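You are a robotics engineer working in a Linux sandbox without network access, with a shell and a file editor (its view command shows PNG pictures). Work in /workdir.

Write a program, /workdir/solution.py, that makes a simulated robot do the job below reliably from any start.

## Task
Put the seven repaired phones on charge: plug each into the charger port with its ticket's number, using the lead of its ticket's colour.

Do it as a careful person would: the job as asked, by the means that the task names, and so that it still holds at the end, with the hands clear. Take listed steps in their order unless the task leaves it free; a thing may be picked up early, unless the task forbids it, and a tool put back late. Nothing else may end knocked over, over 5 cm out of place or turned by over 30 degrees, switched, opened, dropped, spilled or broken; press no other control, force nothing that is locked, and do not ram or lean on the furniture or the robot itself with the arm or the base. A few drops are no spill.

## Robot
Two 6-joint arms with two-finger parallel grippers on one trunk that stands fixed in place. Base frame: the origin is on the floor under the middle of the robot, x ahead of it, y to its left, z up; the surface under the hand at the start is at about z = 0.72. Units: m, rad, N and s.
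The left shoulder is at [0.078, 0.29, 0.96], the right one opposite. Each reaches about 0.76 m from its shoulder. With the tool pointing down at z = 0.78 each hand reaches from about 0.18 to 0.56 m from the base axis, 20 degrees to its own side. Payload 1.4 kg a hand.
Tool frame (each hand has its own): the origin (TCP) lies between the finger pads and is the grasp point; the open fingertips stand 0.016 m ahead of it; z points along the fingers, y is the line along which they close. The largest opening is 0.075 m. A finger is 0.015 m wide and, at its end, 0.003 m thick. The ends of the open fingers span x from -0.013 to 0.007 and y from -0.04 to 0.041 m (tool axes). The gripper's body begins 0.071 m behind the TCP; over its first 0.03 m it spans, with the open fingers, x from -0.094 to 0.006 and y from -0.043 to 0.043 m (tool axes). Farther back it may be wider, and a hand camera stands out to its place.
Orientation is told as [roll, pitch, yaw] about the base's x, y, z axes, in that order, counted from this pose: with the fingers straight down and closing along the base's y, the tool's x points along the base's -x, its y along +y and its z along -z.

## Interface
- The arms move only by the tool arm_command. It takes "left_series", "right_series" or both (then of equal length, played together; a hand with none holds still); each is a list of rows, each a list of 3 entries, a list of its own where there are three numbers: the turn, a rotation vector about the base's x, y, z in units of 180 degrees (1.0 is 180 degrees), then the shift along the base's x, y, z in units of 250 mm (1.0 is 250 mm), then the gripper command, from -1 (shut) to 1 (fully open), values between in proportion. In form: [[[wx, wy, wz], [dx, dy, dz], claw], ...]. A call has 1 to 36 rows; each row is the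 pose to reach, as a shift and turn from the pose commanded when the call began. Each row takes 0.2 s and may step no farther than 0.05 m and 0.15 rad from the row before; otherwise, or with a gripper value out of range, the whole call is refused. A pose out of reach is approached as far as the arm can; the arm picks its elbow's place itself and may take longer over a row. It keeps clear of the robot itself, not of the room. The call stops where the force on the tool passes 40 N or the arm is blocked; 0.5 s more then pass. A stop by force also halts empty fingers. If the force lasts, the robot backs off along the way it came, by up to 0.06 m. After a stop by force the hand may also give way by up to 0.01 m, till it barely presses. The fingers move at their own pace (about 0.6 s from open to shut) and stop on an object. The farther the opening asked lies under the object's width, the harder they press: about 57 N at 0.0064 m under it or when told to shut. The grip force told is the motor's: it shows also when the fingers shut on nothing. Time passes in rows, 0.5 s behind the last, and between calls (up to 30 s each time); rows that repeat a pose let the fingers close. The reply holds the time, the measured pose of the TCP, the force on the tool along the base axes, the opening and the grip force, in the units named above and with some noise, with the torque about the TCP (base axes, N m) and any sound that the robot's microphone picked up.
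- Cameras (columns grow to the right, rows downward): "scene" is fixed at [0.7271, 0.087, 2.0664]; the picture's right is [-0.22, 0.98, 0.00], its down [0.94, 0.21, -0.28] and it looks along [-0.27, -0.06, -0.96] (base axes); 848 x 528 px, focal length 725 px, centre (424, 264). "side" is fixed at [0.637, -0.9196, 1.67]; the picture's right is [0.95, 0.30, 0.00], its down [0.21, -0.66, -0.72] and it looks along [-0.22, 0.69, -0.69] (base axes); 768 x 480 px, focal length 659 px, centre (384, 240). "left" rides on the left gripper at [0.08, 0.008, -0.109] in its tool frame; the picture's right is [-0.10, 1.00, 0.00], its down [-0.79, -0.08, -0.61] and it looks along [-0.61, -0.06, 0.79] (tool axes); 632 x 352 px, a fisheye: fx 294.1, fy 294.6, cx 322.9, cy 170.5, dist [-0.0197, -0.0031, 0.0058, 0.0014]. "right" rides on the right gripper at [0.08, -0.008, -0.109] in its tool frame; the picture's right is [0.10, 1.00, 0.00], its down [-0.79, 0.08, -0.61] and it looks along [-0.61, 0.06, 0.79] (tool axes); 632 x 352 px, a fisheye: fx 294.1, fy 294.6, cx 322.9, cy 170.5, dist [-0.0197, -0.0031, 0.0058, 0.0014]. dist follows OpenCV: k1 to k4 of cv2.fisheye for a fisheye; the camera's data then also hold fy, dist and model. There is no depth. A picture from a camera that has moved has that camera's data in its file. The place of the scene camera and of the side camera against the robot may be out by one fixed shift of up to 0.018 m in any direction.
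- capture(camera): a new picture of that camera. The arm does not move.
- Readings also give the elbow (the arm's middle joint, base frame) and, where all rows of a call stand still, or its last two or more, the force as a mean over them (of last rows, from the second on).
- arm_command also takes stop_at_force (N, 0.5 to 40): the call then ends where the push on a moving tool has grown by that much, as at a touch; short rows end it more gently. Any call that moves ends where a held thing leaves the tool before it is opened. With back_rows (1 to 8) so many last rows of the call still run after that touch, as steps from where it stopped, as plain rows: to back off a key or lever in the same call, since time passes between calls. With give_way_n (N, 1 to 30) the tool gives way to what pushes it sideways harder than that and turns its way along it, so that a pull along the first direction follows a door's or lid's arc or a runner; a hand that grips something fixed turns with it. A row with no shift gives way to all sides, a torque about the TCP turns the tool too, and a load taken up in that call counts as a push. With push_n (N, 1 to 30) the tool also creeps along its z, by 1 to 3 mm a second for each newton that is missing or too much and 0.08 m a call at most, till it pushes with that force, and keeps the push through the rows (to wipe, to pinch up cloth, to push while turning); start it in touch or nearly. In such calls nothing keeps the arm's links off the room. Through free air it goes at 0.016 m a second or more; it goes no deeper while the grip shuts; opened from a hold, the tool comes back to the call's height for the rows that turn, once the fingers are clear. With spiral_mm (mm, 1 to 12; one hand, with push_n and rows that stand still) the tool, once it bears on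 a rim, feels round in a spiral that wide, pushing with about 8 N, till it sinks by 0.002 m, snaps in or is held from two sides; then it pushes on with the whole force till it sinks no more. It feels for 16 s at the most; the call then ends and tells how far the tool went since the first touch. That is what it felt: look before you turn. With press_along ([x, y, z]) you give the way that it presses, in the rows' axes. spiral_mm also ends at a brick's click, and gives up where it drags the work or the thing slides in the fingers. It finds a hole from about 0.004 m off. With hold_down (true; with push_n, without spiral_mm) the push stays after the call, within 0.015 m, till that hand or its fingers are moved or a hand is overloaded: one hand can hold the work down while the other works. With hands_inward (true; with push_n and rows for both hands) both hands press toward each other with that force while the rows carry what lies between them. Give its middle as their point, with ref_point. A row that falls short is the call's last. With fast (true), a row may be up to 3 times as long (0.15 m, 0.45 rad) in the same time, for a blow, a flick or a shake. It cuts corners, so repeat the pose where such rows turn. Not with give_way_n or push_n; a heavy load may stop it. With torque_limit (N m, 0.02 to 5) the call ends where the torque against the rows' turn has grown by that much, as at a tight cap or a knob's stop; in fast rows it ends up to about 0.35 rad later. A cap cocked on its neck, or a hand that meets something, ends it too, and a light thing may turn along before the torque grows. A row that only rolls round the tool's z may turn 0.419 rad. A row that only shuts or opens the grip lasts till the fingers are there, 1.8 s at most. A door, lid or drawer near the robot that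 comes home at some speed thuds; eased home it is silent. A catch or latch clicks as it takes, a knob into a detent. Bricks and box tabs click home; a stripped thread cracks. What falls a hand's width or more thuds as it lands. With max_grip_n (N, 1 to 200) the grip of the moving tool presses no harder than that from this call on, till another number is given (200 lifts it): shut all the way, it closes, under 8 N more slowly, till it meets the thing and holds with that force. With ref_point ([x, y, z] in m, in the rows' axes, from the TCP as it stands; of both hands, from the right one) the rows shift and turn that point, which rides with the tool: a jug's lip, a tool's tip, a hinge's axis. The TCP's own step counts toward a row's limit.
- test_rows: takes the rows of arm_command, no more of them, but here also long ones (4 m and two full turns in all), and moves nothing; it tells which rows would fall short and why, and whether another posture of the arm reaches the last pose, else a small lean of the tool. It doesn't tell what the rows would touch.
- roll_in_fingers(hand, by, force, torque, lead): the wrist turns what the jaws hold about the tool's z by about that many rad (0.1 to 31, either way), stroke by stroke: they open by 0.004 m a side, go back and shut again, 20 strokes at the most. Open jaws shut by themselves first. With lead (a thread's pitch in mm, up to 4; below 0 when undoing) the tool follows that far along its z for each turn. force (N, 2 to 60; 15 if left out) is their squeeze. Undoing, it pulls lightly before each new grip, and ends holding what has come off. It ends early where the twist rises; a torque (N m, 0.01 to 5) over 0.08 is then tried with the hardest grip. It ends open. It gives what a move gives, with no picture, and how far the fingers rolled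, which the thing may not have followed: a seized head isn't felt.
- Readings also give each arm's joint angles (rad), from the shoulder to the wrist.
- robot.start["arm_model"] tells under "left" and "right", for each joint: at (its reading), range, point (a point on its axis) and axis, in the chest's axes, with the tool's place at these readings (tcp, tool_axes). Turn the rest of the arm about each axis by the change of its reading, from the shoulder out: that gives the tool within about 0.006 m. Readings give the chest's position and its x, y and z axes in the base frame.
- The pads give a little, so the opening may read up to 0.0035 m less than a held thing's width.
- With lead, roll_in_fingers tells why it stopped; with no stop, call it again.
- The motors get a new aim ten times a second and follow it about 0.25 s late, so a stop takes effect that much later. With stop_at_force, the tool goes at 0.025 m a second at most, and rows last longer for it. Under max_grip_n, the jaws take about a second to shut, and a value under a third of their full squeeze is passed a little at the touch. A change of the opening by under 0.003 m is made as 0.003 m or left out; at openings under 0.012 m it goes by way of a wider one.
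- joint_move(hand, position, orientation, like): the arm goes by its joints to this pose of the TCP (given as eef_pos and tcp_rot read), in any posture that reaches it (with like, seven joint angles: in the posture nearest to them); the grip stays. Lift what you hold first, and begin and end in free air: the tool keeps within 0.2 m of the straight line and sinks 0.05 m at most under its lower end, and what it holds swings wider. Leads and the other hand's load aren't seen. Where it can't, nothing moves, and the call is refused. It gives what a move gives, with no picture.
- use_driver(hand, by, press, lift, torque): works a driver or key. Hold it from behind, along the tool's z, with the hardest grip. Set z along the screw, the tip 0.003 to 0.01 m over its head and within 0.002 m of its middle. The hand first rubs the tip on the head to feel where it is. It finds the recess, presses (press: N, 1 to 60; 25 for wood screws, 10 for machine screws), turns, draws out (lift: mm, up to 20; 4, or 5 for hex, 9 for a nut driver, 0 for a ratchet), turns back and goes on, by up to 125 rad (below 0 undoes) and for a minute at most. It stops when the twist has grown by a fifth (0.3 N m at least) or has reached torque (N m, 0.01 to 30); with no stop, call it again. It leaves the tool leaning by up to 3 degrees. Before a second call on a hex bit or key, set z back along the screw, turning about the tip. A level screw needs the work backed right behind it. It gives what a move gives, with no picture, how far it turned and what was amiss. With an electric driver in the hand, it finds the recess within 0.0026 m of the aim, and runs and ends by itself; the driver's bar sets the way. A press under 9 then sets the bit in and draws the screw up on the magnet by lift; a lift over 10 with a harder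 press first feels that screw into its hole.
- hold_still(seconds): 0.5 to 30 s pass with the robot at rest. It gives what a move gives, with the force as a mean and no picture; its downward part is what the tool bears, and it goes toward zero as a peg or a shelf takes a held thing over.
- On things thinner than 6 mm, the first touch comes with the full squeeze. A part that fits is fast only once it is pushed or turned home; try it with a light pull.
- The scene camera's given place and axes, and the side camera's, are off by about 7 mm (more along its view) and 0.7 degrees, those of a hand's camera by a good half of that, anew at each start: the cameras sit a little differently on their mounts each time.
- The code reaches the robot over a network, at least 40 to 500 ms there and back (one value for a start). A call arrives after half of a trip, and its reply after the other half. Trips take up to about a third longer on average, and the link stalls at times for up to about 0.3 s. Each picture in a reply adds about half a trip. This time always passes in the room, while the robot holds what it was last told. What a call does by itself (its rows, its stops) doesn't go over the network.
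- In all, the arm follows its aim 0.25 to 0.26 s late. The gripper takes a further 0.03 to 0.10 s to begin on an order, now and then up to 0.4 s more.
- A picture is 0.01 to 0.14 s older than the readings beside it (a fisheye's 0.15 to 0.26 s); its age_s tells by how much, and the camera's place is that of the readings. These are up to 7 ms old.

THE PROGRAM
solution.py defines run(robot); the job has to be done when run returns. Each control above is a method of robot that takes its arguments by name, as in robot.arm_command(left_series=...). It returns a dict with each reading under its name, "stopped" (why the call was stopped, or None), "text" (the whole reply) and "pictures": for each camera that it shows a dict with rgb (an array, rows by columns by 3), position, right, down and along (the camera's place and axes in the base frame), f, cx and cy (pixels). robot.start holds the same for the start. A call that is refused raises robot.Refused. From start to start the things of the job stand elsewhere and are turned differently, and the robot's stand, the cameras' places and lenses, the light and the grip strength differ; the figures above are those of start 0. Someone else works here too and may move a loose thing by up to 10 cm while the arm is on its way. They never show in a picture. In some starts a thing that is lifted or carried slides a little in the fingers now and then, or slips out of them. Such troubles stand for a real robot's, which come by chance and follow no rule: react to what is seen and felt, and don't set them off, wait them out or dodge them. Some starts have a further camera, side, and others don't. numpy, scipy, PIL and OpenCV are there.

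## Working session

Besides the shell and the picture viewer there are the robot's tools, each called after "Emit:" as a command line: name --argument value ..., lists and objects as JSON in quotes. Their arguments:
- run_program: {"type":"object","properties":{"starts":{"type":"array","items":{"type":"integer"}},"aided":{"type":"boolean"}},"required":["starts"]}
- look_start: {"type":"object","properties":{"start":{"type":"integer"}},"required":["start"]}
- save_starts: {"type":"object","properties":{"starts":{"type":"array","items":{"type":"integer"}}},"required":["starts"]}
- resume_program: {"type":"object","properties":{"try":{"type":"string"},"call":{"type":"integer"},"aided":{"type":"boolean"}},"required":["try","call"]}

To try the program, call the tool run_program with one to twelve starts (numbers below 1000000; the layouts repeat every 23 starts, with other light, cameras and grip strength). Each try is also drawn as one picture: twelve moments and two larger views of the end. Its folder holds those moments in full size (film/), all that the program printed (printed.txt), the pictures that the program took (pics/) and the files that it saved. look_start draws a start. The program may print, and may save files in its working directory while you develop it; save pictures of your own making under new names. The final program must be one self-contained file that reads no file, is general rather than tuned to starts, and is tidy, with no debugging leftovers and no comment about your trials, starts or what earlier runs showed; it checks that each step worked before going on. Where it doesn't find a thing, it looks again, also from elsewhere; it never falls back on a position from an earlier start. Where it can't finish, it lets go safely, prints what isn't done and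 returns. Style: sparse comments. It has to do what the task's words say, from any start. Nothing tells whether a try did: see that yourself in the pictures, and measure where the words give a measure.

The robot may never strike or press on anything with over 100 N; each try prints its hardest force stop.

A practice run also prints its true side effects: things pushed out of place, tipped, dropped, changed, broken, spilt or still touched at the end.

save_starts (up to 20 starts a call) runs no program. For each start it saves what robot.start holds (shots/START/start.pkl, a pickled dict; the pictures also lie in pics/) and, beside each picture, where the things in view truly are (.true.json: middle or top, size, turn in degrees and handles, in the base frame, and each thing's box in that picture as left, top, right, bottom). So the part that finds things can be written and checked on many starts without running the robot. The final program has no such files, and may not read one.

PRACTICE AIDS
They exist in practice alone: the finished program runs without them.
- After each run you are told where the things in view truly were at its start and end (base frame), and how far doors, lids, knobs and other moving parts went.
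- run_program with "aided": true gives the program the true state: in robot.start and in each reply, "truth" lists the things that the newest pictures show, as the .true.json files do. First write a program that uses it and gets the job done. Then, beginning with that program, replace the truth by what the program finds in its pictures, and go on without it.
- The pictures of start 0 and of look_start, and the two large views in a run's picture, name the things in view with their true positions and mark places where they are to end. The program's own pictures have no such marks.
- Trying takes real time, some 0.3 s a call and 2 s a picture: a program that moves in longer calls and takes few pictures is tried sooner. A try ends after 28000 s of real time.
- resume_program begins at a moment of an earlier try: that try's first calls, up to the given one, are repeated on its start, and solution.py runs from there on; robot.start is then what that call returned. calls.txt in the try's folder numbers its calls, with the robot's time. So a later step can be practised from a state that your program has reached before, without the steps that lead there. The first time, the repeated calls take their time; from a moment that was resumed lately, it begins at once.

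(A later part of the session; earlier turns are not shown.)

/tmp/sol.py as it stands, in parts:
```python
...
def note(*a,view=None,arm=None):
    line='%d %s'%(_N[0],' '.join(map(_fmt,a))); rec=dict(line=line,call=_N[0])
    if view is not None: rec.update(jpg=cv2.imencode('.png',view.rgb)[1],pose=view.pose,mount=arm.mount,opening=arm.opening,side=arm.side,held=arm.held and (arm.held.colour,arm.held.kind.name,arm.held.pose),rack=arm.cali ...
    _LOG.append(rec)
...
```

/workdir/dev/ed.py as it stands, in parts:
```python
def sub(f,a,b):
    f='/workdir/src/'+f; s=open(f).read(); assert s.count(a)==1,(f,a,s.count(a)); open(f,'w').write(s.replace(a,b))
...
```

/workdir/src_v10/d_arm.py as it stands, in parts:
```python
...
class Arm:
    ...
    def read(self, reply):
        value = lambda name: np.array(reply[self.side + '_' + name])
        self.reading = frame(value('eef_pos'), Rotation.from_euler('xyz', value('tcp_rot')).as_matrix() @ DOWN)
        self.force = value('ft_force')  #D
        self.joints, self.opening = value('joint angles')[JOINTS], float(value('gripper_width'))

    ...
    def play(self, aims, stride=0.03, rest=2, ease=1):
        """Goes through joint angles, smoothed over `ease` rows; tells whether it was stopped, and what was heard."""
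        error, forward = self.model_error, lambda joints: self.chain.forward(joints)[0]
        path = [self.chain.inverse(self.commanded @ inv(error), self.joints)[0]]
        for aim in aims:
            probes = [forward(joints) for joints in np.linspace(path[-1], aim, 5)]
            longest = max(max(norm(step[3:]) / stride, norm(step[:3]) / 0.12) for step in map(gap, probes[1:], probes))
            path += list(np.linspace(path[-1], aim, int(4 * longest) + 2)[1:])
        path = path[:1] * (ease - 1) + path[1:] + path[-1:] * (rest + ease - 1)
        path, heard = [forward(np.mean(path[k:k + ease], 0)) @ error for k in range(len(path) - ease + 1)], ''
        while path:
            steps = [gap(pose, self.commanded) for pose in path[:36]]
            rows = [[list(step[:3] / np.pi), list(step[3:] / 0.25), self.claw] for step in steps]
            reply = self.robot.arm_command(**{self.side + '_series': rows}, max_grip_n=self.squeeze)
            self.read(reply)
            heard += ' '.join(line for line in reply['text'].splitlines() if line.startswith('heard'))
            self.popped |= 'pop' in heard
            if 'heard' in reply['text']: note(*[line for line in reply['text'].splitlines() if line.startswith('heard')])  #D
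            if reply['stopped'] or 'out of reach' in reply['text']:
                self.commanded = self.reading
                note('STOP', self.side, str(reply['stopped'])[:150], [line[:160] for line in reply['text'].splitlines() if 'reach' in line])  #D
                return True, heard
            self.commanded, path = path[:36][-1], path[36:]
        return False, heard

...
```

```bash
cd /workdir && cat src/e_plan.py
```

```text
# ---------------------------------------------------------------- grips and routes

TRAVEL_HEIGHT, CARRY_HEIGHT, HANGING_HEIGHT = 0.085, 0.05, 0.545
HIGH_FRONT, HIGH_ACROSS, HIGH_SIDES = 0.35, 0.15, (-0.43, 0.47)
LEAD_SPAN = 0.40
RESTING_X, SPACING = -0.085, 0.044
DESCENT = ((-0.063, 1, 0.545), (-0.063, 1, 0.42), (-0.128, 1, 0.33), (-0.143, 0.6, 0.22), (-0.113, 0.15, 0.11))
ASIDE = {NARROW: 0.047, WIDE: -0.047}
LANDING_X, LANDING_ASIDE, NEAR_RACK = -0.11, 0.026, 0.465
ROOM_SIDES = (-0.50, 0.53)
WORKING_LEAN, LEANS, TWISTS = 25, (25, 12, 0, -10), (0.0, 0.17, -0.17, 0.34, -0.34, 0.5, -0.5)
INSET = 3 * MM

Grip = namedtuple('Grip', 'arm lean backwards twist', defaults=(WORKING_LEAN, False, 0.0))
Spot = namedtuple('Spot', 'cost pose swing')


def tip_of(kind):
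    return X * (kind.length / 2 + kind.shell)


def seated_pose(port, kind):
    return frame(port - X * kind.length / 2)


def fingertip_height(tool):
    return apply(tool, [FINGER_TIP, FINGER_FRONT[0]])[:, 2].min()


def grip_frame(place, kind, grip):
    """The point of the table that the fingertips' rear corners stand beside, for a plug that lies at `place`."""
    pads = X * (INSET + (5 + 4 * abs(grip.twist)) * MM - kind.length / 2)
    return flat(*place[:2, 3], 0, heading(place) + np.pi * grip.backwards) @ flat(*pads, grip.twist) @ frame(-X * 5 * MM)


def grip_pose(place, kind, grip, along=0.0, lift=0.0):
    """The tool pose whose fingertips stand `lift` over the table at the rear of a plug."""
    tool = hand(0, 0, 0, lean=grip.lean)
    shift = X * (along - apply(tool, FINGER_TIP)[0]) + Z * (lift - fingertip_height(tool))
    return grip_frame(place, kind, grip) @ shifted(tool, shift)


def breadth(kind, grip):
    return (kind.width + 0.012 * np.sin(abs(grip.twist))) / np.cos(grip.twist)


def clear_of_room(tool):
    corners = np.vstack([FINGER_BACK, FINGER_FRONT + Y * FINGER_BACK]) + Y * 0.012
    x, y, z = apply(tool, np.vstack([corners, corners * [1, -1, 1], (0.09, 0, -0.11), (0, 0, -0.2)])).T
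    top = np.where(abs(y) < CHARGER[1, 1] + 0.01, CHARGER[1, 2], TICKET_Z) + 4 * MM
    return not ((x > -2 * MM) & (z < top)).any() and ROOM_SIDES[0] < y.min() and y.max() < ROOM_SIDES[1]


def can_work_at(arm, tool):
    return clear_of_room(tool) and arm.can_reach(tool) and arm.can_reach(shifted(tool, Z * 0.05))


def grips(choices, thing, leans=LEANS, directions=(False, True), twists=TWISTS):
    """The grips by which a plug or a strand can be taken from the table, the best first; `choices` are groups of arms.

    The jaws may stand askew to a plug, since they turn it as they close."""
    for backwards, arms, lean, twist in itertools.product(directions, choices, leans, twists):
        for grip in (Grip(arm, lean, backwards, twist) for arm in arms):
            if can_work_at(grip.arm, grip_pose(thing.pose, thing.kind, grip)):
                yield grip


def can_take_up(taker, kind, spot):
    """Whether the taker can get its working grip on a plug that is laid on the spot, however it swings."""
    yaws = 1.3 * heading(spot.pose) - 0.2, 1.3 * heading(spot.pose) + 0.2, spot.swing
    places = [flat(*spot.pose[:2, 3] - (2 * MM, 0), 0, yaw) for yaw in yaws]
    return all(can_work_at(taker, grip_pose(place, kind, Grip(taker))) for place in places)


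def opening_for(view, plug, grip):
    """How much of other leads the fingertips would meet beside the plug, and the opening with which that is least."""
    foot, options = shifted(grip_frame(plug.pose, plug.kind, grip), Z * 2 * MM), []

    def clutter(ys, weights):
        x, y = np.meshgrid(np.arange(-2, 12), ys)
        return np.mean(view.cover(apply(foot, MM * np.dstack([x, y, 0 * x])), plug.colour), (1, 2)) @ weights

    for spare in (14, 8):
        half = (breadth(plug.kind, grip) / MM + spare) / 2
        under, between = half + np.arange(-1, 5), np.arange(-half, half + 1)
        met = clutter(np.r_[under, -under], (1, 1, 0.3)) + clutter(between, (0, 1, 0.3))
        options.append((met - 0.003 * spare, 2 * half * MM))
    note('clutter', np.array(options)[:, 0] * 100)  #D
    return min(options)


def grip_at_port(arm, kind, port):
    tool = grip_pose(seated_pose(port, kind), kind, Grip(arm))
    return shifted(tool, Z * (port[2] - kind.height / 2))


def can_insert(arm, kind, port):
    tool = grip_at_port(arm, kind, port)
    return arm.can_reach(shifted(tool, X * 0.015)) and arm.can_reach(shifted(tool, Z * 0.04 - X * 0.04))


def centred(pose):
    """A held plug's pose in the tool's frame; the jaws centre it and square it to themselves."""
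    x, y = pose[:3, 0] * [1, 0, 1], Y * np.sign(pose[1, 1])
    return frame(pose[:3, 3] * [1, 0, 1], squared(np.c_[x, y, np.cross(x, y)]))


def aloft(arm, tool, z):
    """A tool pose taken up to height z: the higher it is, the more the hand levels out and turns along its arm."""
    side, (x, y) = SIDES[arm.side], tool[:2, 3]
    base_x, base_y, _ = apply(arm.calibration.rack, tool[:3, 3])
    yaw = np.arctan2(-tool[0, 1], tool[1, 1])
    lean = np.degrees(np.arctan2(tool[:2, 2] @ [np.cos(yaw), np.sin(yaw)], -tool[2, 2]))
    x += max(0, HIGH_FRONT - base_x) * ramp(z, 0.05, 0.2)
    y += (np.clip(y, *HIGH_SIDES) - y + side * max(0, -HIGH_ACROSS - side * base_y)) * ramp(z, 0.05, 0.3)
    share, across = ramp(z, 0.05, 0.5), ramp(-side * base_y, -0.03, HIGH_ACROSS)
    return hand(x, y, z, yaw - share * (yaw + 0.7 * side * across), lean + share * (87 + 8 * across - lean))


def ascent(arm):
    """The way straight up, till the whole lead hangs free of the others."""
    start = arm.pose
    return [aloft(arm, shifted(start, X * share * (DESCENT[0][0] - start[0, 3])), z)
            for share, z in np.linspace((0, start[2, 3]), (1, HANGING_HEIGHT), 8)[1:]]


def descent(arm, spot, aside):
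    """The way down to a spot by which the hanging end lands beside it, with the bight behind them both."""
    ahead = np.clip(NEAR_RACK - arm.calibration.rack[0, 3], 0, 0.02)
    places = [(apply(spot, (x + ahead - spot[0, 3], share * aside, 0)), z) for x, share, z in DESCENT]
    return [aloft(arm, frame(place, spot[:3, :3]) @ inv(arm.held.pose), z) for place, z in places]


def arch(arm, goal, anchor, top):
    """Poses that carry a plug high enough for its lead to clear the others, without tugging the far end."""
    start = arm.pose @ arm.held.pose
    way, route = gap(goal, start), []
    for share in np.linspace(0, 1, 7):
        pose = nudged(start, share * way)
        if 0 < share < 1 and abs(way[4]) > 0.1:
            pose[0, 3] = min(pose[0, 3], -0.1)
        free = np.sqrt(max((LEAD_SPAN - 0.04) ** 2 - norm(pose[:2, 3] - anchor) ** 2, 0))
        route.append(aloft(arm, pose @ inv(arm.held.pose), max(CARRY_HEIGHT + 0.015, min(free, abs(way[4]), top))))
    return route + [shifted(goal, Z * max(0, CARRY_HEIGHT - goal[2, 3])) @ inv(arm.held.pose)]


# ---------------------------------------------------------------- what to move next

LANES = np.arange(-0.40, 0.43, 0.01)
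BEAM, STEP_COST, MOST_DETOURS = 300, 1.0, 2
BIGHTS_FROM, FRONT_SPREAD, BACK_SPREAD = -0.15, (-0.028, 0.022), (-0.075, 0.02)

Lie = namedtuple('Lie', 'lane low high back_low back_high loose')


def twin(key):
    return key[0], NARROW if key[1] is WIDE else WIDE


def closeness(distance, scale):
    return np.exp(-(distance / scale) ** 2)


def laid(lane, loose):
    """How a lead lies that is let down in a lane."""
    return Lie(lane, *(lane + spread for spread in FRONT_SPREAD + BACK_SPREAD), loose)


def crowding(lies, lanes, for_good=False):
    """How much these leads are in the way of laying another one down in each lane.

    One that stays there should cover no loose lead, nor one that will be finished before it."""
    lane, low, high, back_low, back_high, loose = np.array(lies).T[:, :, None]
    own = laid(lanes, True)
    front = np.maximum(np.maximum(low - own.high, own.low - high), 0)
    back = np.maximum(back_low - own.back_high, own.back_low - back_high)
    cost = 3 * closeness(front, 0.017) + ramp(-back, -0.02, 0.035) * np.where(loose, 1.4 if for_good else 0.5, 0.1)
    inner = (loose == 0) & (lane * lanes > 0) & (abs(lane) < abs(lanes))
    return (cost + 1.4 * for_good * inner * closeness(lane - lanes, 0.11)).sum(0)


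def can_hang(arm, lane, slack=0.0):
    """Whether the arm can hold a lead up over this lane."""
    across = -SIDES[arm.side] * (lane + arm.calibration.rack[1, 3])
    return (across < HIGH_ACROSS - 0.03 + slack) & (SIDES[arm.side] * (lane - arm.range[arm.side == 'right']) > 0)


class Bench:
    """Where the plugs are and where they belong. A plug's key is its colour and kind."""

    def __init__(self, arms):
        self.arms = arms
        self.ports, self.inserters, self.loose, self.seated, self.pulled_out = {}, {}, {}, set(), set()
        self.traces, self.sides, self.detours, self.used_spots = {}, {}, Counter(), defaultdict(list)

    def assign(self, key, port):
        """Notes a plug's port and the arms that can put it in, the handier one first."""
        arms = sorted(self.arms, key=lambda arm: -SIDES[arm.side] * (port[1] + arm.calibration.rack[1, 3]))
        self.ports[key], self.inserters[key] = port, [arm for arm in arms if can_insert(arm, key[1], port)] or arms[:1]

    def place(self, key):
        return self.loose[key].pose[:2, 3] if key in self.loose else self.ports[key][:2]

    def loose_keys(self, colour):
        return [(colour, kind) for kind in (NARROW, WIDE) if (colour, kind) not in self.seated]

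    def guess(self, key, place):
        self.seated.discard(key)
        self.loose[key] = Plug(*key, flat(min(place[0], -0.05), place[1], key[1].height / 2), 9.0, 0.0)

    def seat(self, key):
        self.seated.add(key)
        del self.loose[key]

    def home(self, colour):
        """The lane in which a lead lies when its narrow plug is in its phone."""
        return self.ports[colour, NARROW][1] + SPACING / 2

    def beside(self, key):
        """The clear lane for a plug whose twin is seated."""
        return self.ports[twin(key)][1] + SPACING * np.sign(ASIDE[twin(key)[1]]) * self.sides.get(key[0], 1)

    def room(self, key, side):
        """How far to one side of its phone a lead's wide plug may lie, clear of other leads and of those to come."""
        y = self.ports[key][1]
        limits = [side * (port - y) - (0.034 if side > 0 else 0.046) for port in PHONE_Y if side * (port - y) > 0.01]
        fronts = [side * (np.array(self.lie(colour)[1:3]) - y) for colour in COLOURS if colour != key[0]]
        return min([0.086] + limits + [front.min() - 0.02 for front in fronts if front.max() > 0.01])

    def lie(self, colour):
        ends, loose = np.array([self.place((colour, kind)) for kind in KINDS]), len(self.loose_keys(colour)) == 2
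        usual = laid(ends[:, 1].mean() if loose else self.home(colour), loose)
        x, y = (self.traces.get(colour, ends) if loose else ends).T
        front = np.r_[y[x > BIGHTS_FROM], ends[:, 1] - 6 * MM, ends[:, 1] + 6 * MM]
        back = y[x <= BIGHTS_FROM] if (x <= BIGHTS_FROM).sum() > 30 else usual[3:5]
        return Lie(usual.lane, min(front), max(front), min(back), max(back), loose)

    def free_lanes(self, others, arms):
        """The lanes that these arms serve and that are freer than those next to them, the freest first."""
        cost = np.where(np.any([can_hang(arm, LANES) for arm in arms], 0), crowding(others, LANES), np.inf)
        best = (cost <= np.r_[np.inf, cost[:-1]]) & (cost < np.r_[cost[1:], np.inf])
        return sorted(zip(cost[best], LANES[best]))

    def lanes_for(self, colour, lie, others, may_detour):
        """Where a loose lead may go next, with the cost: to its phone, or aside for now."""
        here, home = lie.lane, self.home(colour)
        arms = [arm for arm in self.arms if can_hang(arm, here, 0.04)]
        lanes = [(cost, lane) for cost, lane in self.free_lanes(others, arms) if abs(lane - here) > 0.04][:4 * may_detour]
        if len(arms) == 2 or any(arm in self.inserters[colour, NARROW] and can_hang(arm, home) for arm in arms):
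            return lanes + [(crowding(others, home, True)[0], home)]
        shared = LANES[can_hang(self.arms[0], LANES) & can_hang(self.arms[1], LANES)]
        return lanes + [min(zip(crowding(others, shared), shared))]

    def next_shift(self, reluctance):
        """The lead to move next and its lane.

        A lead that is plugged in at both ends would cover loose plugs, so each is first brought to its phone.
        This is the first step of the cheapest way to do so that a beam search finds."""
        left = lambda lies: [k for k, lie in enumerate(lies) if lie.loose and COLOURS[k] in reluctance]
        beam = [(0, (), tuple(map(self.lie, COLOURS)))]
        while left(beam[0][2]):
            plans = {lies: (cost, steps, lies) for cost, steps, lies in beam if not left(lies)}
            for cost, steps, lies in beam:
                for k in left(lies):
                    colour = COLOURS[k]
                    may_detour = self.detours[colour] + sum(step[0] == colour for step in steps) < MOST_DETOURS
                    for price, lane in self.lanes_for(colour, lies[k], lies[:k] + lies[k + 1:], may_detour):
                        after = lies[:k] + (laid(lane, lane != self.home(colour)),) + lies[k + 1:]
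                        price += cost + STEP_COST + reluctance[colour] * (not steps)
                        if after not in plans or price < plans[after][0]:
                            plans[after] = price, steps + ((colour, lane),), after
            beam = sorted(plans.values(), key=lambda plan: plan[0] + STEP_COST * len(left(plan[2])))[:BEAM]
        self.whole = beam[0]  #D
        return beam[0][1][0]

    def spot(self, key, x, y):
        """Far from its seated twin a plug is laid pointing away from it, and swings on that way when it is let go."""
        if twin(key) not in self.seated:
            return Spot(0.0, flat(x, y, key[1].height / 2), 0.0)
        apart, displaced = y - self.place(twin(key))[1], y - self.beside(key)
        slant = np.sign(apart) * 0.65 * ramp(abs(apart), 0.04, 0.105)
        swing = np.sign(displaced) * (0.88 + 10 * max(0, -0.095 - x)) * ramp(abs(displaced), 0.02, 0.08)
        return Spot(4 * abs(slant) * max(0, RESTING_X - x), flat(x, y, key[1].height / 2, slant), swing)

    def resting_spots(self, arm, wish, taker=None):
        """Spots near the wish on which the arm might lay the held plug down for the taker."""
        key, spots = arm.held[:2], []
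        lanes = [y for y in wish + 0.01 * np.array(sorted(range(-40, 41), key=abs)) if arm.range[0] < y < arm.range[1]]
        wish = next((y for y in lanes if not taker or can_take_up(taker, key[1], self.spot(key, RESTING_X + 0.015, y))), lanes[0])
        shunned = np.array([self.place(k) for k in self.ports if k != key])
        for x, y in itertools.product(RESTING_X + np.arange(-7, 3) * 0.01, [y for y in lanes if abs(y - wish) < 0.155]):
            away = abs(y - wish) + 0.7 * abs(x - RESTING_X)
            crowd = closeness(norm((shunned - [x, y]) * [0.6, 1], axis=1), 0.022).sum()
            stale = sum(closeness(norm(used - [x, y]), 0.015) for used in self.used_spots[key])
            stretch = max(0, norm([x, y] - self.place(twin(key))) - LEAD_SPAN)
            spot = self.spot(key, x, y)
            spots.append(spot._replace(cost=spot.cost + away + 0.5 * crowd + 0.04 * stale + 10 * stretch))
        spots.sort(key=lambda spot: spot.cost)
        for yaw in (0, 0.6, -0.6, 1.2, -1.2, 1.7, -1.7, 2.3, -2.3):
            turned = [spot._replace(pose=spot.pose @ flat(0, 0, 0, yaw)) for spot in spots]
            if any(can_work_at(arm, spot.pose @ inv(arm.held.pose)) for spot in turned[:60:4]):
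                return turned
        raise Trouble('there is no place to lay it')


def clearest(spots, arm, taker, views=()):
    """The pose of the best spot that the arm can reach. The held lead hides each point from one of the views at most."""
    held, cost, best = arm.held, np.array([spot.cost for spot in spots]), (np.inf, None)
    if views:
        patch = np.mgrid[-30:39:2, -24:25:2, 2:10:7].reshape(3, -1, 2).T * MM
        weight = closeness(norm((patch[0, :, :2] - (4 * MM, 0)) / (30, 19), axis=1), MM)
        patches = np.array([apply(flat(*spot.pose[:2, 3], 0, heading(spot.pose)), patch) for spot in spots])
        own, others, hidden = np.swapaxes([view.cover(patches, held.colour) for view in views], 0, 1)
        cost += 1.3 * np.average(others.max((0, 2)) + (own + 0.3 * hidden)[:, :, 0].min(0), 1, weight)
    for k in cost.argsort():
        if cost[k] < best[0] and can_work_at(arm, spots[k].pose @ inv(held.pose)):
            penalty = 0 if can_take_up(taker or arm, held.kind, spots[k]) else 0.2
            best = min(best, (cost[k] + penalty, spots[k].pose), key=lambda option: option[0])
    if best[1] is None:
        raise Trouble('there is no place to lay it')
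    return best[1]
```

```bash
cd /workdir && cat dev/ed.py && cat > /tmp/e1.py <<'EOF'
exec(open('dev/ed.py').read())
sub('d_arm.py',"""            reply = self.robot.arm_command(**{self.side + '_series': rows}, max_grip_n=self.squeeze)
            self.read(reply)
""","""            try:
                reply = self.robot.arm_command(**{self.side + '_series': rows}, max_grip_n=self.squeeze)
            except self.robot.Refused:
                self.commanded = self.reading
                note('STOP', self.side, 'refused')  #D
                return True, heard
            self.read(reply)
""")
EOF
python3 /tmp/e1.py && dev/build.sh && python3 dev/lint.py
```

```text
def sub(f,a,b):
    f='/workdir/src/'+f; s=open(f).read(); assert s.count(a)==1,(f,a,s.count(a)); open(f,'w').write(s.replace(a,b))
def between(f,a,b,new):
    f='/workdir/src/'+f; s=open(f).read(); assert s.count(a)==1,(f,a,s.count(a)); i=s.index(a); j=s.index(b,i+1) if b else len(s); open(f,'w').write(s[:i]+new+s[j:])
built
unused: []
unused defs: ['__getattr__']
```

Emit:
run_program --starts '[131,132,134,135,136,137,139,141,142,143,144,146]'

```text
start 131: the program ran to its end; ended at 1036 s after 399 calls; force stops 0; side effects: none; picture: runs/036_start131/film.png
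truly, at the start (base frame, m): green lead middle [0.289, 0.127, 0.722]; wide green plug middle [0.403, 0.186, 0.724], turned -73.0 degrees; narrow green plug middle [0.417, 0.14, 0.723], turned -73.0 degrees; red lead middle [0.308, 0.329, 0.722]; wide red plug middle [0.421, 0.378, 0.724], turned -67.0 degrees; narrow red plug middle [0.44, 0.334, 0.723], turned -67.0 degrees; white lead middle [0.273, -0.003, 0.722]; wide white plug middle [0.397, -0.035, 0.724], turned -115.0 degrees; narrow white plug middle [0.379, -0.078, 0.723], turned -112.0 degrees; purple lead middle [0.297, -0.333, 0.722]; wide purple plug middle [0.425, -0.33, 0.724], turned -95.0 degrees; narrow purple plug middle [0.42, -0.378, 0.723], turned -101.0 degrees; yellow lead middle [0.272, -0.241, 0.723]; wide yellow plug middle [0.387, -0.18, 0.724], turned -71.0 degrees; narrow yellow plug middle [0.399, -0.228, 0.723], turned -73.0 degrees; blue lead middle [0.233, 0.231, 0.722]
truly, at the end (base frame, m): green lead middle [0.393, 0.23, 0.746]; wide green plug middle [0.479, 0.071, 0.753], turned -90.0 degrees; narrow green plug middle [0.479, 0.39, 0.746], turned -90.0 degrees; red lead middle [0.394, 0.16, 0.748]; wide red plug middle [0.478, 0.015, 0.753], turned -90.0 degrees; narrow red plug middle [0.479, 0.308, 0.746], turned -90.0 degrees; white lead middle [0.379, 0.135, 0.734]; wide white plug middle [0.478, 0.043, 0.753], turned -90.0 degrees; narrow white plug middle [0.479, 0.226, 0.746], turned -90.0 degrees; purple lead middle [0.379, 0.05, 0.735]; wide purple plug middle [0.478, -0.041, 0.753], turned -90.0 degrees; narrow purple plug middle [0.479, 0.144, 0.746], turned -90.0 degrees; yellow lead middle [0.355, -0.096, 0.732]; wide yellow plug middle [0.478, -0.013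, 0.753], turned -90.0 degrees; narrow yellow plug middle [0.479, -0.17, 0.746], turned -90.0 degrees; blue lead middle [0.356, -0.18, 0.733]
real 1489 s

start 132: the program ran to its end; ended at 997 s after 411 calls; force stops 0; side effects: none; picture: runs/036_start132/film.png
truly, at the start (base frame, m): green lead middle [0.289, 0.169, 0.724]; wide green plug middle [0.415, 0.132, 0.724], turned -116.0 degrees; narrow green plug middle [0.391, 0.093, 0.723], turned -119.0 degrees; red lead middle [0.229, 0.218, 0.722]; wide red plug middle [0.324, 0.306, 0.724], turned -58.0 degrees; narrow red plug middle [0.349, 0.266, 0.723], turned -58.0 degrees; white lead middle [0.262, -0.136, 0.722]; wide white plug middle [0.382, -0.09, 0.724], turned -80.0 degrees; narrow white plug middle [0.391, -0.137, 0.723], turned -80.0 degrees; purple lead middle [0.217, -0.4, 0.721]; wide purple plug middle [0.33, -0.337, 0.724], turned -72.0 degrees; narrow purple plug middle [0.346, -0.383, 0.723], turned -72.0 degrees; yellow lead middle [0.276, -0.23, 0.722]; wide yellow plug middle [0.402, -0.204, 0.724], turned -89.0 degrees; narrow yellow plug middle [0.403, -0.252, 0.723], turned -89.0 degrees; blue lead middle [0.325, 0.275, 0.724]
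truly, at the end (base frame, m): green lead middle [0.393, 0.18, 0.746]; wide green plug middle [0.479, 0.021, 0.753], turned -90.0 degrees; narrow green plug middle [0.479, 0.34, 0.746], turned -90.0 degrees; red lead middle [0.396, 0.11, 0.748]; wide red plug middle [0.479, -0.035, 0.753], turned -90.0 degrees; narrow red plug middle [0.479, 0.258, 0.746], turned -90.0 degrees; white lead middle [0.379, 0.085, 0.734]; wide white plug middle [0.478, -0.007, 0.753], turned -90.0 degrees; narrow white plug middle [0.479, 0.176, 0.746], turned -90.0 degrees; purple lead middle [0.379, 0.0, 0.735]; wide purple plug middle [0.478, -0.091, 0.753], turned -90.0 degrees; narrow purple plug middle [0.479, 0.094, 0.746], turned -90.0 degrees; yellow lead middle [0.356, -0.146, 0.732]; wide yellow plug middle [0.478, -0.063, 0.753], turned -90.0 degrees; narrow yellow plug middle [0.479, -0.22, 0.746], turned -90.0 degrees; blue lead middle [0.355, -0.227, 0.733]
real 1457 s

start 134: the program ran to its end; ended at 1279 s after 505 calls; force stops 0; side effects: none; picture: runs/036_start134/film.png
truly, at the start (base frame, m): green lead middle [0.327, 0.133, 0.722]; wide green plug middle [0.443, 0.189, 0.724], turned -75.0 degrees; narrow green plug middle [0.456, 0.143, 0.723], turned -75.0 degrees; red lead middle [0.277, 0.421, 0.722]; wide red plug middle [0.406, 0.428, 0.724], turned -98.0 degrees; narrow red plug middle [0.4, 0.38, 0.723], turned -98.0 degrees; white lead middle [0.316, -0.108, 0.722]; wide white plug middle [0.438, -0.065, 0.724], turned -81.0 degrees; narrow white plug middle [0.445, -0.113, 0.723], turned -81.0 degrees; purple lead middle [0.309, -0.382, 0.722]; wide purple plug middle [0.423, -0.322, 0.724], turned -73.0 degrees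; narrow purple plug middle [0.438, -0.368, 0.723], turned -73.0 degrees; yellow lead middle [0.312, -0.227, 0.722]; wide yellow plug middle [0.441, -0.22, 0.724], turned -98.0 degrees; narrow yellow plug middle [0.435, -0.268, 0.723], turned -98.0 degrees; blue lead middle [0.317, 0.325, 0.722]
truly, at the end (base frame, m): green lead middle [0.393, 0.23, 0.746]; wide green plug middle [0.479, 0.071, 0.753], turned -90.0 degrees; narrow green plug middle [0.479, 0.39, 0.746], turned -90.0 degrees; red lead middle [0.396, 0.161, 0.747]; wide red plug middle [0.479, 0.015, 0.753], turned -90.0 degrees; narrow red plug middle [0.479, 0.308, 0.746], turned -90.0 degrees; white lead middle [0.379, 0.135, 0.734]; wide white plug middle [0.478, 0.043, 0.753], turned -90.0 degrees; narrow white plug middle [0.479, 0.226, 0.746], turned -90.0 degrees; purple lead middle [0.379, 0.051, 0.735]; wide purple plug middle [0.478, -0.041, 0.753], turned -90.0 degrees; narrow purple plug middle [0.479, 0.144, 0.746], turned -90.0 degrees; yellow lead middle [0.356, -0.096, 0.732]; wide yellow plug middle [0.478, -0.013, 0.753], turned -90.0 degrees; narrow yellow plug middle [0.479, -0.17, 0.746], turned -90.0 degrees; blue lead middle [0.356, -0.18, 0.733]
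real 1720 s

start 135: the program ran to its end; ended at 1163 s after 472 calls; force stops 0; side effects: none; picture: runs/036_start135/film.png
truly, at the start (base frame, m): green lead middle [0.297, 0.209, 0.723]; wide green plug middle [0.416, 0.208, 0.724], turned -103.0 degrees; narrow green plug middle [0.427, 0.165, 0.723], turned -100.0 degrees; red lead middle [0.381, 0.34, 0.723]; wide red plug middle [0.484, 0.419, 0.724], turned -63.0 degrees; narrow red plug middle [0.503, 0.377, 0.723], turned -68.0 degrees; white lead middle [0.366, -0.016, 0.722]; wide white plug middle [0.495, -0.021, 0.724], turned -103.0 degrees; narrow white plug middle [0.485, -0.068, 0.723], turned -103.0 degrees; purple lead middle [0.344, -0.312, 0.722]; wide purple plug middle [0.467, -0.271, 0.724], turned -83.0 degrees; narrow purple plug middle [0.474, -0.319, 0.723], turned -83.0 degrees; yellow lead middle [0.376, -0.151, 0.722]; wide yellow plug middle [0.501, -0.116, 0.724], turned -85.0 degrees; narrow yellow plug middle [0.505, -0.164, 0.723], turned -85.0 degrees; blue lead middle [0.35, 0.278, 0.723]
truly, at the end (base frame, m): green lead middle [0.43, 0.28, 0.734]; wide green plug middle [0.529, 0.121, 0.753], turned 90.0 degrees; narrow green plug middle [0.529, 0.44, 0.746], turned 90.0 degrees; red lead middle [0.444, 0.209, 0.749]; wide red plug middle [0.528, 0.065, 0.753], turned -90.0 degrees; narrow red plug middle [0.529, 0.358, 0.746], turned -90.0 degrees; white lead middle [0.429, 0.185, 0.733]; wide white plug middle [0.528, 0.093, 0.753], turned -91.0 degrees; narrow white plug middle [0.529, 0.276, 0.746], turned -90.0 degrees; purple lead middle [0.429, 0.1, 0.735]; wide purple plug middle [0.528, 0.009, 0.753], turned -90.0 degrees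; narrow purple plug middle [0.529, 0.194, 0.746], turned -90.0 degrees; yellow lead middle [0.406, -0.046, 0.732]; wide yellow plug middle [0.528, 0.037, 0.753], turned -90.0 degrees; narrow yellow plug middle [0.529, -0.12, 0.746], turned -90.0 degrees; blue lead middle [0.406, -0.13, 0.733]
real 1672 s

start 136: the program ran to its end; ended at 988 s after 396 calls; force stops 0; side effects: none; picture: runs/036_start136/film.png
truly, at the start (base frame, m): green lead middle [0.307, 0.066, 0.722]; wide green plug middle [0.43, 0.104, 0.724], turned -80.0 degrees; narrow green plug middle [0.437, 0.056, 0.723], turned -80.0 degrees; red lead middle [0.362, 0.352, 0.722]; wide red plug middle [0.484, 0.394, 0.724], turned -82.0 degrees; narrow red plug middle [0.491, 0.347, 0.723], turned -82.0 degrees; white lead middle [0.344, -0.034, 0.723]; wide white plug middle [0.477, -0.085, 0.724], turned -119.0 degrees; narrow white plug middle [0.426, -0.114, 0.723], turned -115.0 degrees; purple lead middle [0.374, -0.292, 0.722]; wide purple plug middle [0.5, -0.315, 0.724], turned -106.0 degrees; narrow purple plug middle [0.484, -0.36, 0.723], turned -112.0 degrees; yellow lead middle [0.369, -0.216, 0.723]; wide yellow plug middle [0.498, -0.213, 0.724], turned -97.0 degrees; narrow yellow plug middle [0.491, -0.261, 0.723], turned -99.0 degrees; blue lead middle [0.306, 0.153, 0.722]
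truly, at the end (base frame, m): green lead middle [0.443, 0.18, 0.746]; wide green plug middle [0.529, 0.021, 0.753], turned -90.0 degrees; narrow green plug middle [0.529, 0.34, 0.746], turned -90.0 degrees; red lead middle [0.447, 0.111, 0.746]; wide red plug middle [0.528, -0.035, 0.752], turned -90.0 degrees; narrow red plug middle [0.528, 0.259, 0.746], turned -90.0 degrees; white lead middle [0.429, 0.085, 0.734]; wide white plug middle [0.528, -0.007, 0.753], turned -90.0 degrees; narrow white plug middle [0.529, 0.176, 0.746], turned -90.0 degrees; purple lead middle [0.429, -0.001, 0.735]; wide purple plug middle [0.528, -0.091, 0.753], turned -90.0 degrees; narrow purple plug middle [0.529, 0.094, 0.746], turned -90.0 degrees; yellow lead middle [0.406, -0.146, 0.732]; wide yellow plug middle [0.528, -0.063, 0.753], turned -90.0 degrees; narrow yellow plug middle [0.529, -0.22, 0.746], turned -90.0 degrees; blue lead middle [0.406, -0.229, 0.733]
real 1518 s

start 137: the program ran to its end; ended at 991 s after 395 calls; force stops 0; side effects: none; picture: runs/036_start137/film.png
truly, at the start (base frame, m): green lead middle [0.23, 0.069, 0.724]; wide green plug middle [0.357, 0.095, 0.724], turned -89.0 degrees; narrow green plug middle [0.356, 0.046, 0.724], turned -88.0 degrees; red lead middle [0.187, 0.244, 0.723]; wide red plug middle [0.275, 0.343, 0.725], turned -51.0 degrees; narrow red plug middle [0.306, 0.293, 0.724], turned -60.0 degrees; white lead middle [0.269, -0.103, 0.722]; wide white plug middle [0.398, -0.107, 0.724], turned -102.0 degrees; narrow white plug middle [0.388, -0.154, 0.723], turned -102.0 degrees; purple lead middle [0.224, -0.445, 0.722]; wide purple plug middle [0.313, -0.352, 0.724], turned -54.0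 degrees; narrow purple plug middle [0.341, -0.391, 0.723], turned -54.0 degrees; yellow lead middle [0.215, -0.246, 0.722]; wide yellow plug middle [0.34, -0.215, 0.724], turned -87.0 degrees; narrow yellow plug middle [0.343, -0.263, 0.723], turned -87.0 degrees; blue lead middle [0.26, 0.251, 0.723]
truly, at the end (base frame, m): green lead middle [0.343, 0.181, 0.746]; wide green plug middle [0.429, 0.021, 0.753], turned -90.0 degrees; narrow green plug middle [0.429, 0.34, 0.746], turned -90.0 degrees; red lead middle [0.346, 0.111, 0.747]; wide red plug middle [0.428, -0.035, 0.753], turned -90.0 degrees; narrow red plug middle [0.429, 0.258, 0.746], turned -90.0 degrees; white lead middle [0.329, 0.086, 0.734]; wide white plug middle [0.428, -0.007, 0.753], turned -90.0 degrees; narrow white plug middle [0.429, 0.176, 0.746], turned -90.0 degrees; purple lead middle [0.329, -0.001, 0.735]; wide purple plug middle [0.428, -0.091, 0.753], turned -90.0 degrees; narrow purple plug middle [0.429, 0.094, 0.746], turned -90.0 degrees; yellow lead middle [0.305, -0.146, 0.732]; wide yellow plug middle [0.428, -0.063, 0.753], turned -90.0 degrees; narrow yellow plug middle [0.428, -0.221, 0.746], turned -90.0 degrees; blue lead middle [0.306, -0.232, 0.733]
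real 1419 s

start 139: the program ran to its end; ended at 1207 s after 485 calls; force stops 0; side effects: none; picture: runs/036_start139/film.png
truly, at the start (base frame, m): green lead middle [0.2, 0.175, 0.722]; wide green plug middle [0.321, 0.22, 0.724], turned -80.0 degrees; narrow green plug middle [0.327, 0.178, 0.724], turned -74.0 degrees; red lead middle [0.153, 0.412, 0.721]; wide red plug middle [0.277, 0.448, 0.724], turned -84.0 degrees; narrow red plug middle [0.281, 0.4, 0.723], turned -84.0 degrees; white lead middle [0.224, -0.042, 0.722]; wide white plug middle [0.351, -0.021, 0.724], turned -91.0 degrees; narrow white plug middle [0.35, -0.069, 0.723], turned -91.0 degrees; purple lead middle [0.186, -0.318, 0.722]; wide purple plug middle [0.284, -0.235, 0.724], turned -61.0 degrees; narrow purple plug middle [0.308, -0.277, 0.723], turned -61.0 degrees; yellow lead middle [0.242, -0.166, 0.722]; wide yellow plug middle [0.371, -0.168, 0.724], turned -102.0 degrees; narrow yellow plug middle [0.361, -0.215, 0.723], turned -102.0 degrees; blue lead middle [0.256, 0.3, 0.722]
truly, at the end (base frame, m): green lead middle [0.343, 0.28, 0.746]; wide green plug middle [0.429, 0.121, 0.753], turned -90.0 degrees; narrow green plug middle [0.429, 0.44, 0.746], turned -90.0 degrees; red lead middle [0.346, 0.21, 0.748]; wide red plug middle [0.429, 0.065, 0.753], turned -90.0 degrees; narrow red plug middle [0.429, 0.358, 0.746], turned -90.0 degrees; white lead middle [0.329, 0.185, 0.734]; wide white plug middle [0.429, 0.093, 0.753], turned -90.0 degrees; narrow white plug middle [0.429, 0.276, 0.746], turned -90.0 degrees; purple lead middle [0.329, 0.1, 0.735]; wide purple plug middle [0.428, 0.009, 0.753], turned -90.0 degrees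; narrow purple plug middle [0.429, 0.194, 0.746], turned -90.0 degrees; yellow lead middle [0.306, -0.046, 0.732]; wide yellow plug middle [0.428, 0.037, 0.753], turned -90.0 degrees; narrow yellow plug middle [0.429, -0.12, 0.746], turned -90.0 degrees; blue lead middle [0.306, -0.131, 0.733]
real 1652 s

start 141: the program ran to its end; ended at 1483 s after 604 calls; force stops 1, the hardest at 40 N; side effects: none; picture: runs/036_start141/film.png
truly, at the start (base frame, m): green lead middle [0.246, 0.122, 0.724]; wide green plug middle [0.379, 0.13, 0.724], turned -88.0 degrees; narrow green plug middle [0.365, 0.086, 0.723], turned -98.0 degrees; red lead middle [0.196, 0.37, 0.722]; wide red plug middle [0.323, 0.343, 0.724], turned -113.0 degrees; narrow red plug middle [0.304, 0.299, 0.723], turned -113.0 degrees; white lead middle [0.211, -0.098, 0.723]; wide white plug middle [0.343, -0.079, 0.724], turned -90.0 degrees; narrow white plug middle [0.332, -0.125, 0.723], turned -96.0 degrees; purple lead middle [0.263, -0.416, 0.722]; wide purple plug middle [0.385, -0.373, 0.724], turned -81.0 degrees; narrow purple plug middle [0.392, -0.421, 0.723], turned -81.0 degrees; yellow lead middle [0.21, -0.186, 0.723]; wide yellow plug middle [0.337, -0.19, 0.724], turned -100.0 degrees; narrow yellow plug middle [0.329, -0.237, 0.723], turned -100.0 degrees; blue lead middle [0.256, 0.146, 0.723]
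truly, at the end (base frame, m): green lead middle [0.33, 0.18, 0.735]; wide green plug middle [0.429, 0.021, 0.753], turned 90.0 degrees; narrow green plug middle [0.429, 0.34, 0.746], turned 90.0 degrees; red lead middle [0.345, 0.109, 0.749]; wide red plug middle [0.429, -0.035, 0.753], turned -90.0 degrees; narrow red plug middle [0.429, 0.258, 0.746], turned -90.0 degrees; white lead middle [0.329, 0.085, 0.733]; wide white plug middle [0.429, -0.007, 0.753], turned -90.0 degrees; narrow white plug middle [0.429, 0.176, 0.746], turned -90.0 degrees; purple lead middle [0.329, 0.0, 0.735]; wide purple plug middle [0.428, -0.091, 0.753], turned -91.0 degrees; narrow purple plug middle [0.429, 0.094, 0.746], turned -90.0 degrees; yellow lead middle [0.305, -0.145, 0.732]; wide yellow plug middle [0.428, -0.063, 0.753], turned -90.0 degrees; narrow yellow plug middle [0.429, -0.22, 0.746], turned -90.0 degrees; blue lead middle [0.325, -0.224, 0.735]
real 2077 s

start 142: the program ran to its end; ended at 1136 s after 421 calls; force stops 0; side effects: none; picture: runs/036_start142/film.png
truly, at the start (base frame, m): green lead middle [0.277, 0.012, 0.722]; wide green plug middle [0.395, 0.063, 0.724], turned -78.0 degrees; narrow green plug middle [0.406, 0.016, 0.723], turned -78.0 degrees; red lead middle [0.326, 0.251, 0.722]; wide red plug middle [0.424, 0.335, 0.724], turned -60.0 degrees; narrow red plug middle [0.448, 0.293, 0.723], turned -60.0 degrees; white lead middle [0.269, -0.229, 0.723]; wide white plug middle [0.395, -0.17, 0.724], turned -76.0 degrees; narrow white plug middle [0.388, -0.228, 0.724], turned -71.0 degrees; purple lead middle [0.291, -0.456, 0.722]; wide purple plug middle [0.415, -0.421, 0.724], turned -85.0 degrees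; narrow purple plug middle [0.42, -0.468, 0.723], turned -85.0 degrees; yellow lead middle [0.315, -0.306, 0.723]; wide yellow plug middle [0.436, -0.266, 0.724], turned -80.0 degrees; narrow yellow plug middle [0.445, -0.314, 0.723], turned -83.0 degrees; blue lead middle [0.287, 0.127, 0.722]
truly, at the end (base frame, m): green lead middle [0.392, 0.13, 0.746]; wide green plug middle [0.479, -0.029, 0.753], turned -90.0 degrees; narrow green plug middle [0.479, 0.29, 0.746], turned -90.0 degrees; red lead middle [0.396, 0.061, 0.747]; wide red plug middle [0.478, -0.085, 0.753], turned -90.0 degrees; narrow red plug middle [0.479, 0.208, 0.746], turned -90.0 degrees; white lead middle [0.379, 0.036, 0.734]; wide white plug middle [0.478, -0.057, 0.753], turned -91.0 degrees; narrow white plug middle [0.479, 0.126, 0.746], turned -90.0 degrees; purple lead middle [0.379, -0.051, 0.735]; wide purple plug middle [0.478, -0.141, 0.753], turned -90.0 degrees; narrow purple plug middle [0.479, 0.044, 0.746], turned -90.0 degrees; yellow lead middle [0.356, -0.196, 0.732]; wide yellow plug middle [0.478, -0.113, 0.753], turned -90.0 degrees; narrow yellow plug middle [0.479, -0.27, 0.746], turned -90.0 degrees; blue lead middle [0.356, -0.28, 0.733]
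real 1648 s

start 143: the program ran to its end; ended at 1182 s after 421 calls; force stops 0; side effects: none; picture: runs/036_start143/film.png
truly, at the start (base frame, m): green lead middle [0.233, 0.157, 0.722]; wide green plug middle [0.354, 0.2, 0.724], turned -81.0 degrees; narrow green plug middle [0.362, 0.153, 0.723], turned -81.0 degrees; red lead middle [0.233, 0.454, 0.722]; wide red plug middle [0.361, 0.446, 0.724], turned -104.0 degrees; narrow red plug middle [0.35, 0.4, 0.723], turned -104.0 degrees; white lead middle [0.278, -0.059, 0.722]; wide white plug middle [0.387, 0.011, 0.724], turned -68.0 degrees; narrow white plug middle [0.405, -0.033, 0.723], turned -68.0 degrees; purple lead middle [0.294, -0.245, 0.723]; wide purple plug middle [0.416, -0.207, 0.724], turned -84.0 degrees; narrow purple plug middle [0.424, -0.255, 0.723], turned -84.0 degrees; yellow lead middle [0.274, -0.161, 0.723]; wide yellow plug middle [0.394, -0.098, 0.724], turned -72.0 degrees; narrow yellow plug middle [0.397, -0.149, 0.723], turned -73.0 degrees; blue lead middle [0.31, 0.309, 0.722]
truly, at the end (base frame, m): green lead middle [0.394, 0.28, 0.746]; wide green plug middle [0.479, 0.121, 0.753], turned -90.0 degrees; narrow green plug middle [0.479, 0.44, 0.746], turned -90.0 degrees; red lead middle [0.396, 0.21, 0.747]; wide red plug middle [0.479, 0.065, 0.753], turned -90.0 degrees; narrow red plug middle [0.479, 0.358, 0.746], turned -90.0 degrees; white lead middle [0.377, 0.188, 0.735]; wide white plug middle [0.478, 0.094, 0.753], turned -93.0 degrees; narrow white plug middle [0.479, 0.276, 0.746], turned -90.0 degrees; purple lead middle [0.357, 0.103, 0.734]; wide purple plug middle [0.478, 0.009, 0.753], turned 90.0 degrees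; narrow purple plug middle [0.479, 0.194, 0.746], turned 90.0 degrees; yellow lead middle [0.355, -0.046, 0.733]; wide yellow plug middle [0.478, 0.037, 0.753], turned -90.0 degrees; narrow yellow plug middle [0.479, -0.12, 0.746], turned -90.0 degrees; blue lead middle [0.355, -0.13, 0.733]
real 1668 s

start 144: the program ran to its end; ended at 1405 s after 546 calls; force stops 0; side effects: none; picture: runs/036_start144/film.png
truly, at the start (base frame, m): green lead middle [0.331, -0.053, 0.722]; wide green plug middle [0.438, 0.018, 0.724], turned -65.0 degrees; narrow green plug middle [0.454, -0.019, 0.723], turned -73.0 degrees; red lead middle [0.351, 0.241, 0.723]; wide red plug middle [0.475, 0.271, 0.724], turned -89.0 degrees; narrow red plug middle [0.481, 0.222, 0.724], turned -90.0 degrees; white lead middle [0.3, -0.245, 0.723]; wide white plug middle [0.427, -0.206, 0.724], turned -81.0 degrees; narrow white plug middle [0.424, -0.25, 0.723], turned -84.0 degrees; purple lead middle [0.336, -0.487, 0.722]; wide purple plug middle [0.45, -0.425, 0.724], turned -72.0 degrees; narrow purple plug middle [0.464, -0.471, 0.723], turned -72.0 degrees; yellow lead middle [0.359, -0.317, 0.723]; wide yellow plug middle [0.488, -0.322, 0.724], turned -104.0 degrees; narrow yellow plug middle [0.478, -0.369, 0.723], turned -104.0 degrees; blue lead middle [0.38, 0.216, 0.724]
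truly, at the end (base frame, m): green lead middle [0.442, 0.083, 0.744]; wide green plug middle [0.529, -0.079, 0.753], turned -90.0 degrees; narrow green plug middle [0.529, 0.24, 0.746], turned -90.0 degrees; red lead middle [0.435, 0.013, 0.748]; wide red plug middle [0.528, -0.135, 0.753], turned -90.0 degrees; narrow red plug middle [0.529, 0.158, 0.746], turned -90.0 degrees; white lead middle [0.429, -0.015, 0.733]; wide white plug middle [0.528, -0.107, 0.753], turned -90.0 degrees; narrow white plug middle [0.529, 0.076, 0.746], turned -90.0 degrees; purple lead middle [0.432, -0.102, 0.734]; wide purple plug middle [0.528, -0.191, 0.753], turned -90.0 degrees; narrow purple plug middle [0.528, -0.006, 0.745], turned -89.0 degrees; yellow lead middle [0.423, -0.239, 0.733]; wide yellow plug middle [0.528, -0.163, 0.753], turned 90.0 degrees; narrow yellow plug middle [0.529, -0.32, 0.746], turned 90.0 degrees; blue lead middle [0.406, -0.331, 0.732]
real 1936 s

start 146: the program ran to its end; ended at 1086 s after 420 calls; force stops 0; side effects: none; picture: runs/036_start146/film.png
truly, at the start (base frame, m): green lead middle [0.288, 0.057, 0.723]; wide green plug middle [0.383, 0.138, 0.724], turned -69.0 degrees; narrow green plug middle [0.414, 0.097, 0.724], turned -60.0 degrees; red lead middle [0.279, 0.42, 0.722]; wide red plug middle [0.406, 0.397, 0.724], turned -111.0 degrees; narrow red plug middle [0.389, 0.352, 0.723], turned -111.0 degrees; white lead middle [0.344, -0.088, 0.722]; wide white plug middle [0.469, -0.059, 0.724], turned -88.0 degrees; narrow white plug middle [0.471, -0.107, 0.723], turned -88.0 degrees; purple lead middle [0.336, -0.37, 0.722]; wide purple plug middle [0.446, -0.302, 0.724], turned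 -69.0 degrees; narrow purple plug middle [0.463, -0.347, 0.723], turned -69.0 degrees; yellow lead middle [0.348, -0.236, 0.722]; wide yellow plug middle [0.449, -0.156, 0.724], turned -62.0 degrees; narrow yellow plug middle [0.471, -0.198, 0.723], turned -62.0 degrees; blue lead middle [0.331, 0.278, 0.722]
truly, at the end (base frame, m): green lead middle [0.443, 0.23, 0.746]; wide green plug middle [0.529, 0.071, 0.753], turned -90.0 degrees; narrow green plug middle [0.529, 0.39, 0.746], turned -90.0 degrees; red lead middle [0.446, 0.16, 0.748]; wide red plug middle [0.528, 0.015, 0.753], turned -90.0 degrees; narrow red plug middle [0.529, 0.308, 0.746], turned -90.0 degrees; white lead middle [0.429, 0.136, 0.734]; wide white plug middle [0.528, 0.043, 0.753], turned -90.0 degrees; narrow white plug middle [0.529, 0.226, 0.746], turned -90.0 degrees; purple lead middle [0.429, 0.051, 0.735]; wide purple plug middle [0.528, -0.041, 0.753], turned -91.0 degrees; narrow purple plug middle [0.529, 0.144, 0.746], turned -90.0 degrees; yellow lead middle [0.405, -0.096, 0.732]; wide yellow plug middle [0.528, -0.013, 0.753], turned -90.0 degrees; narrow yellow plug middle [0.529, -0.17, 0.746], turned -90.0 degrees; blue lead middle [0.405, -0.179, 0.733]
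real 1611 s
```

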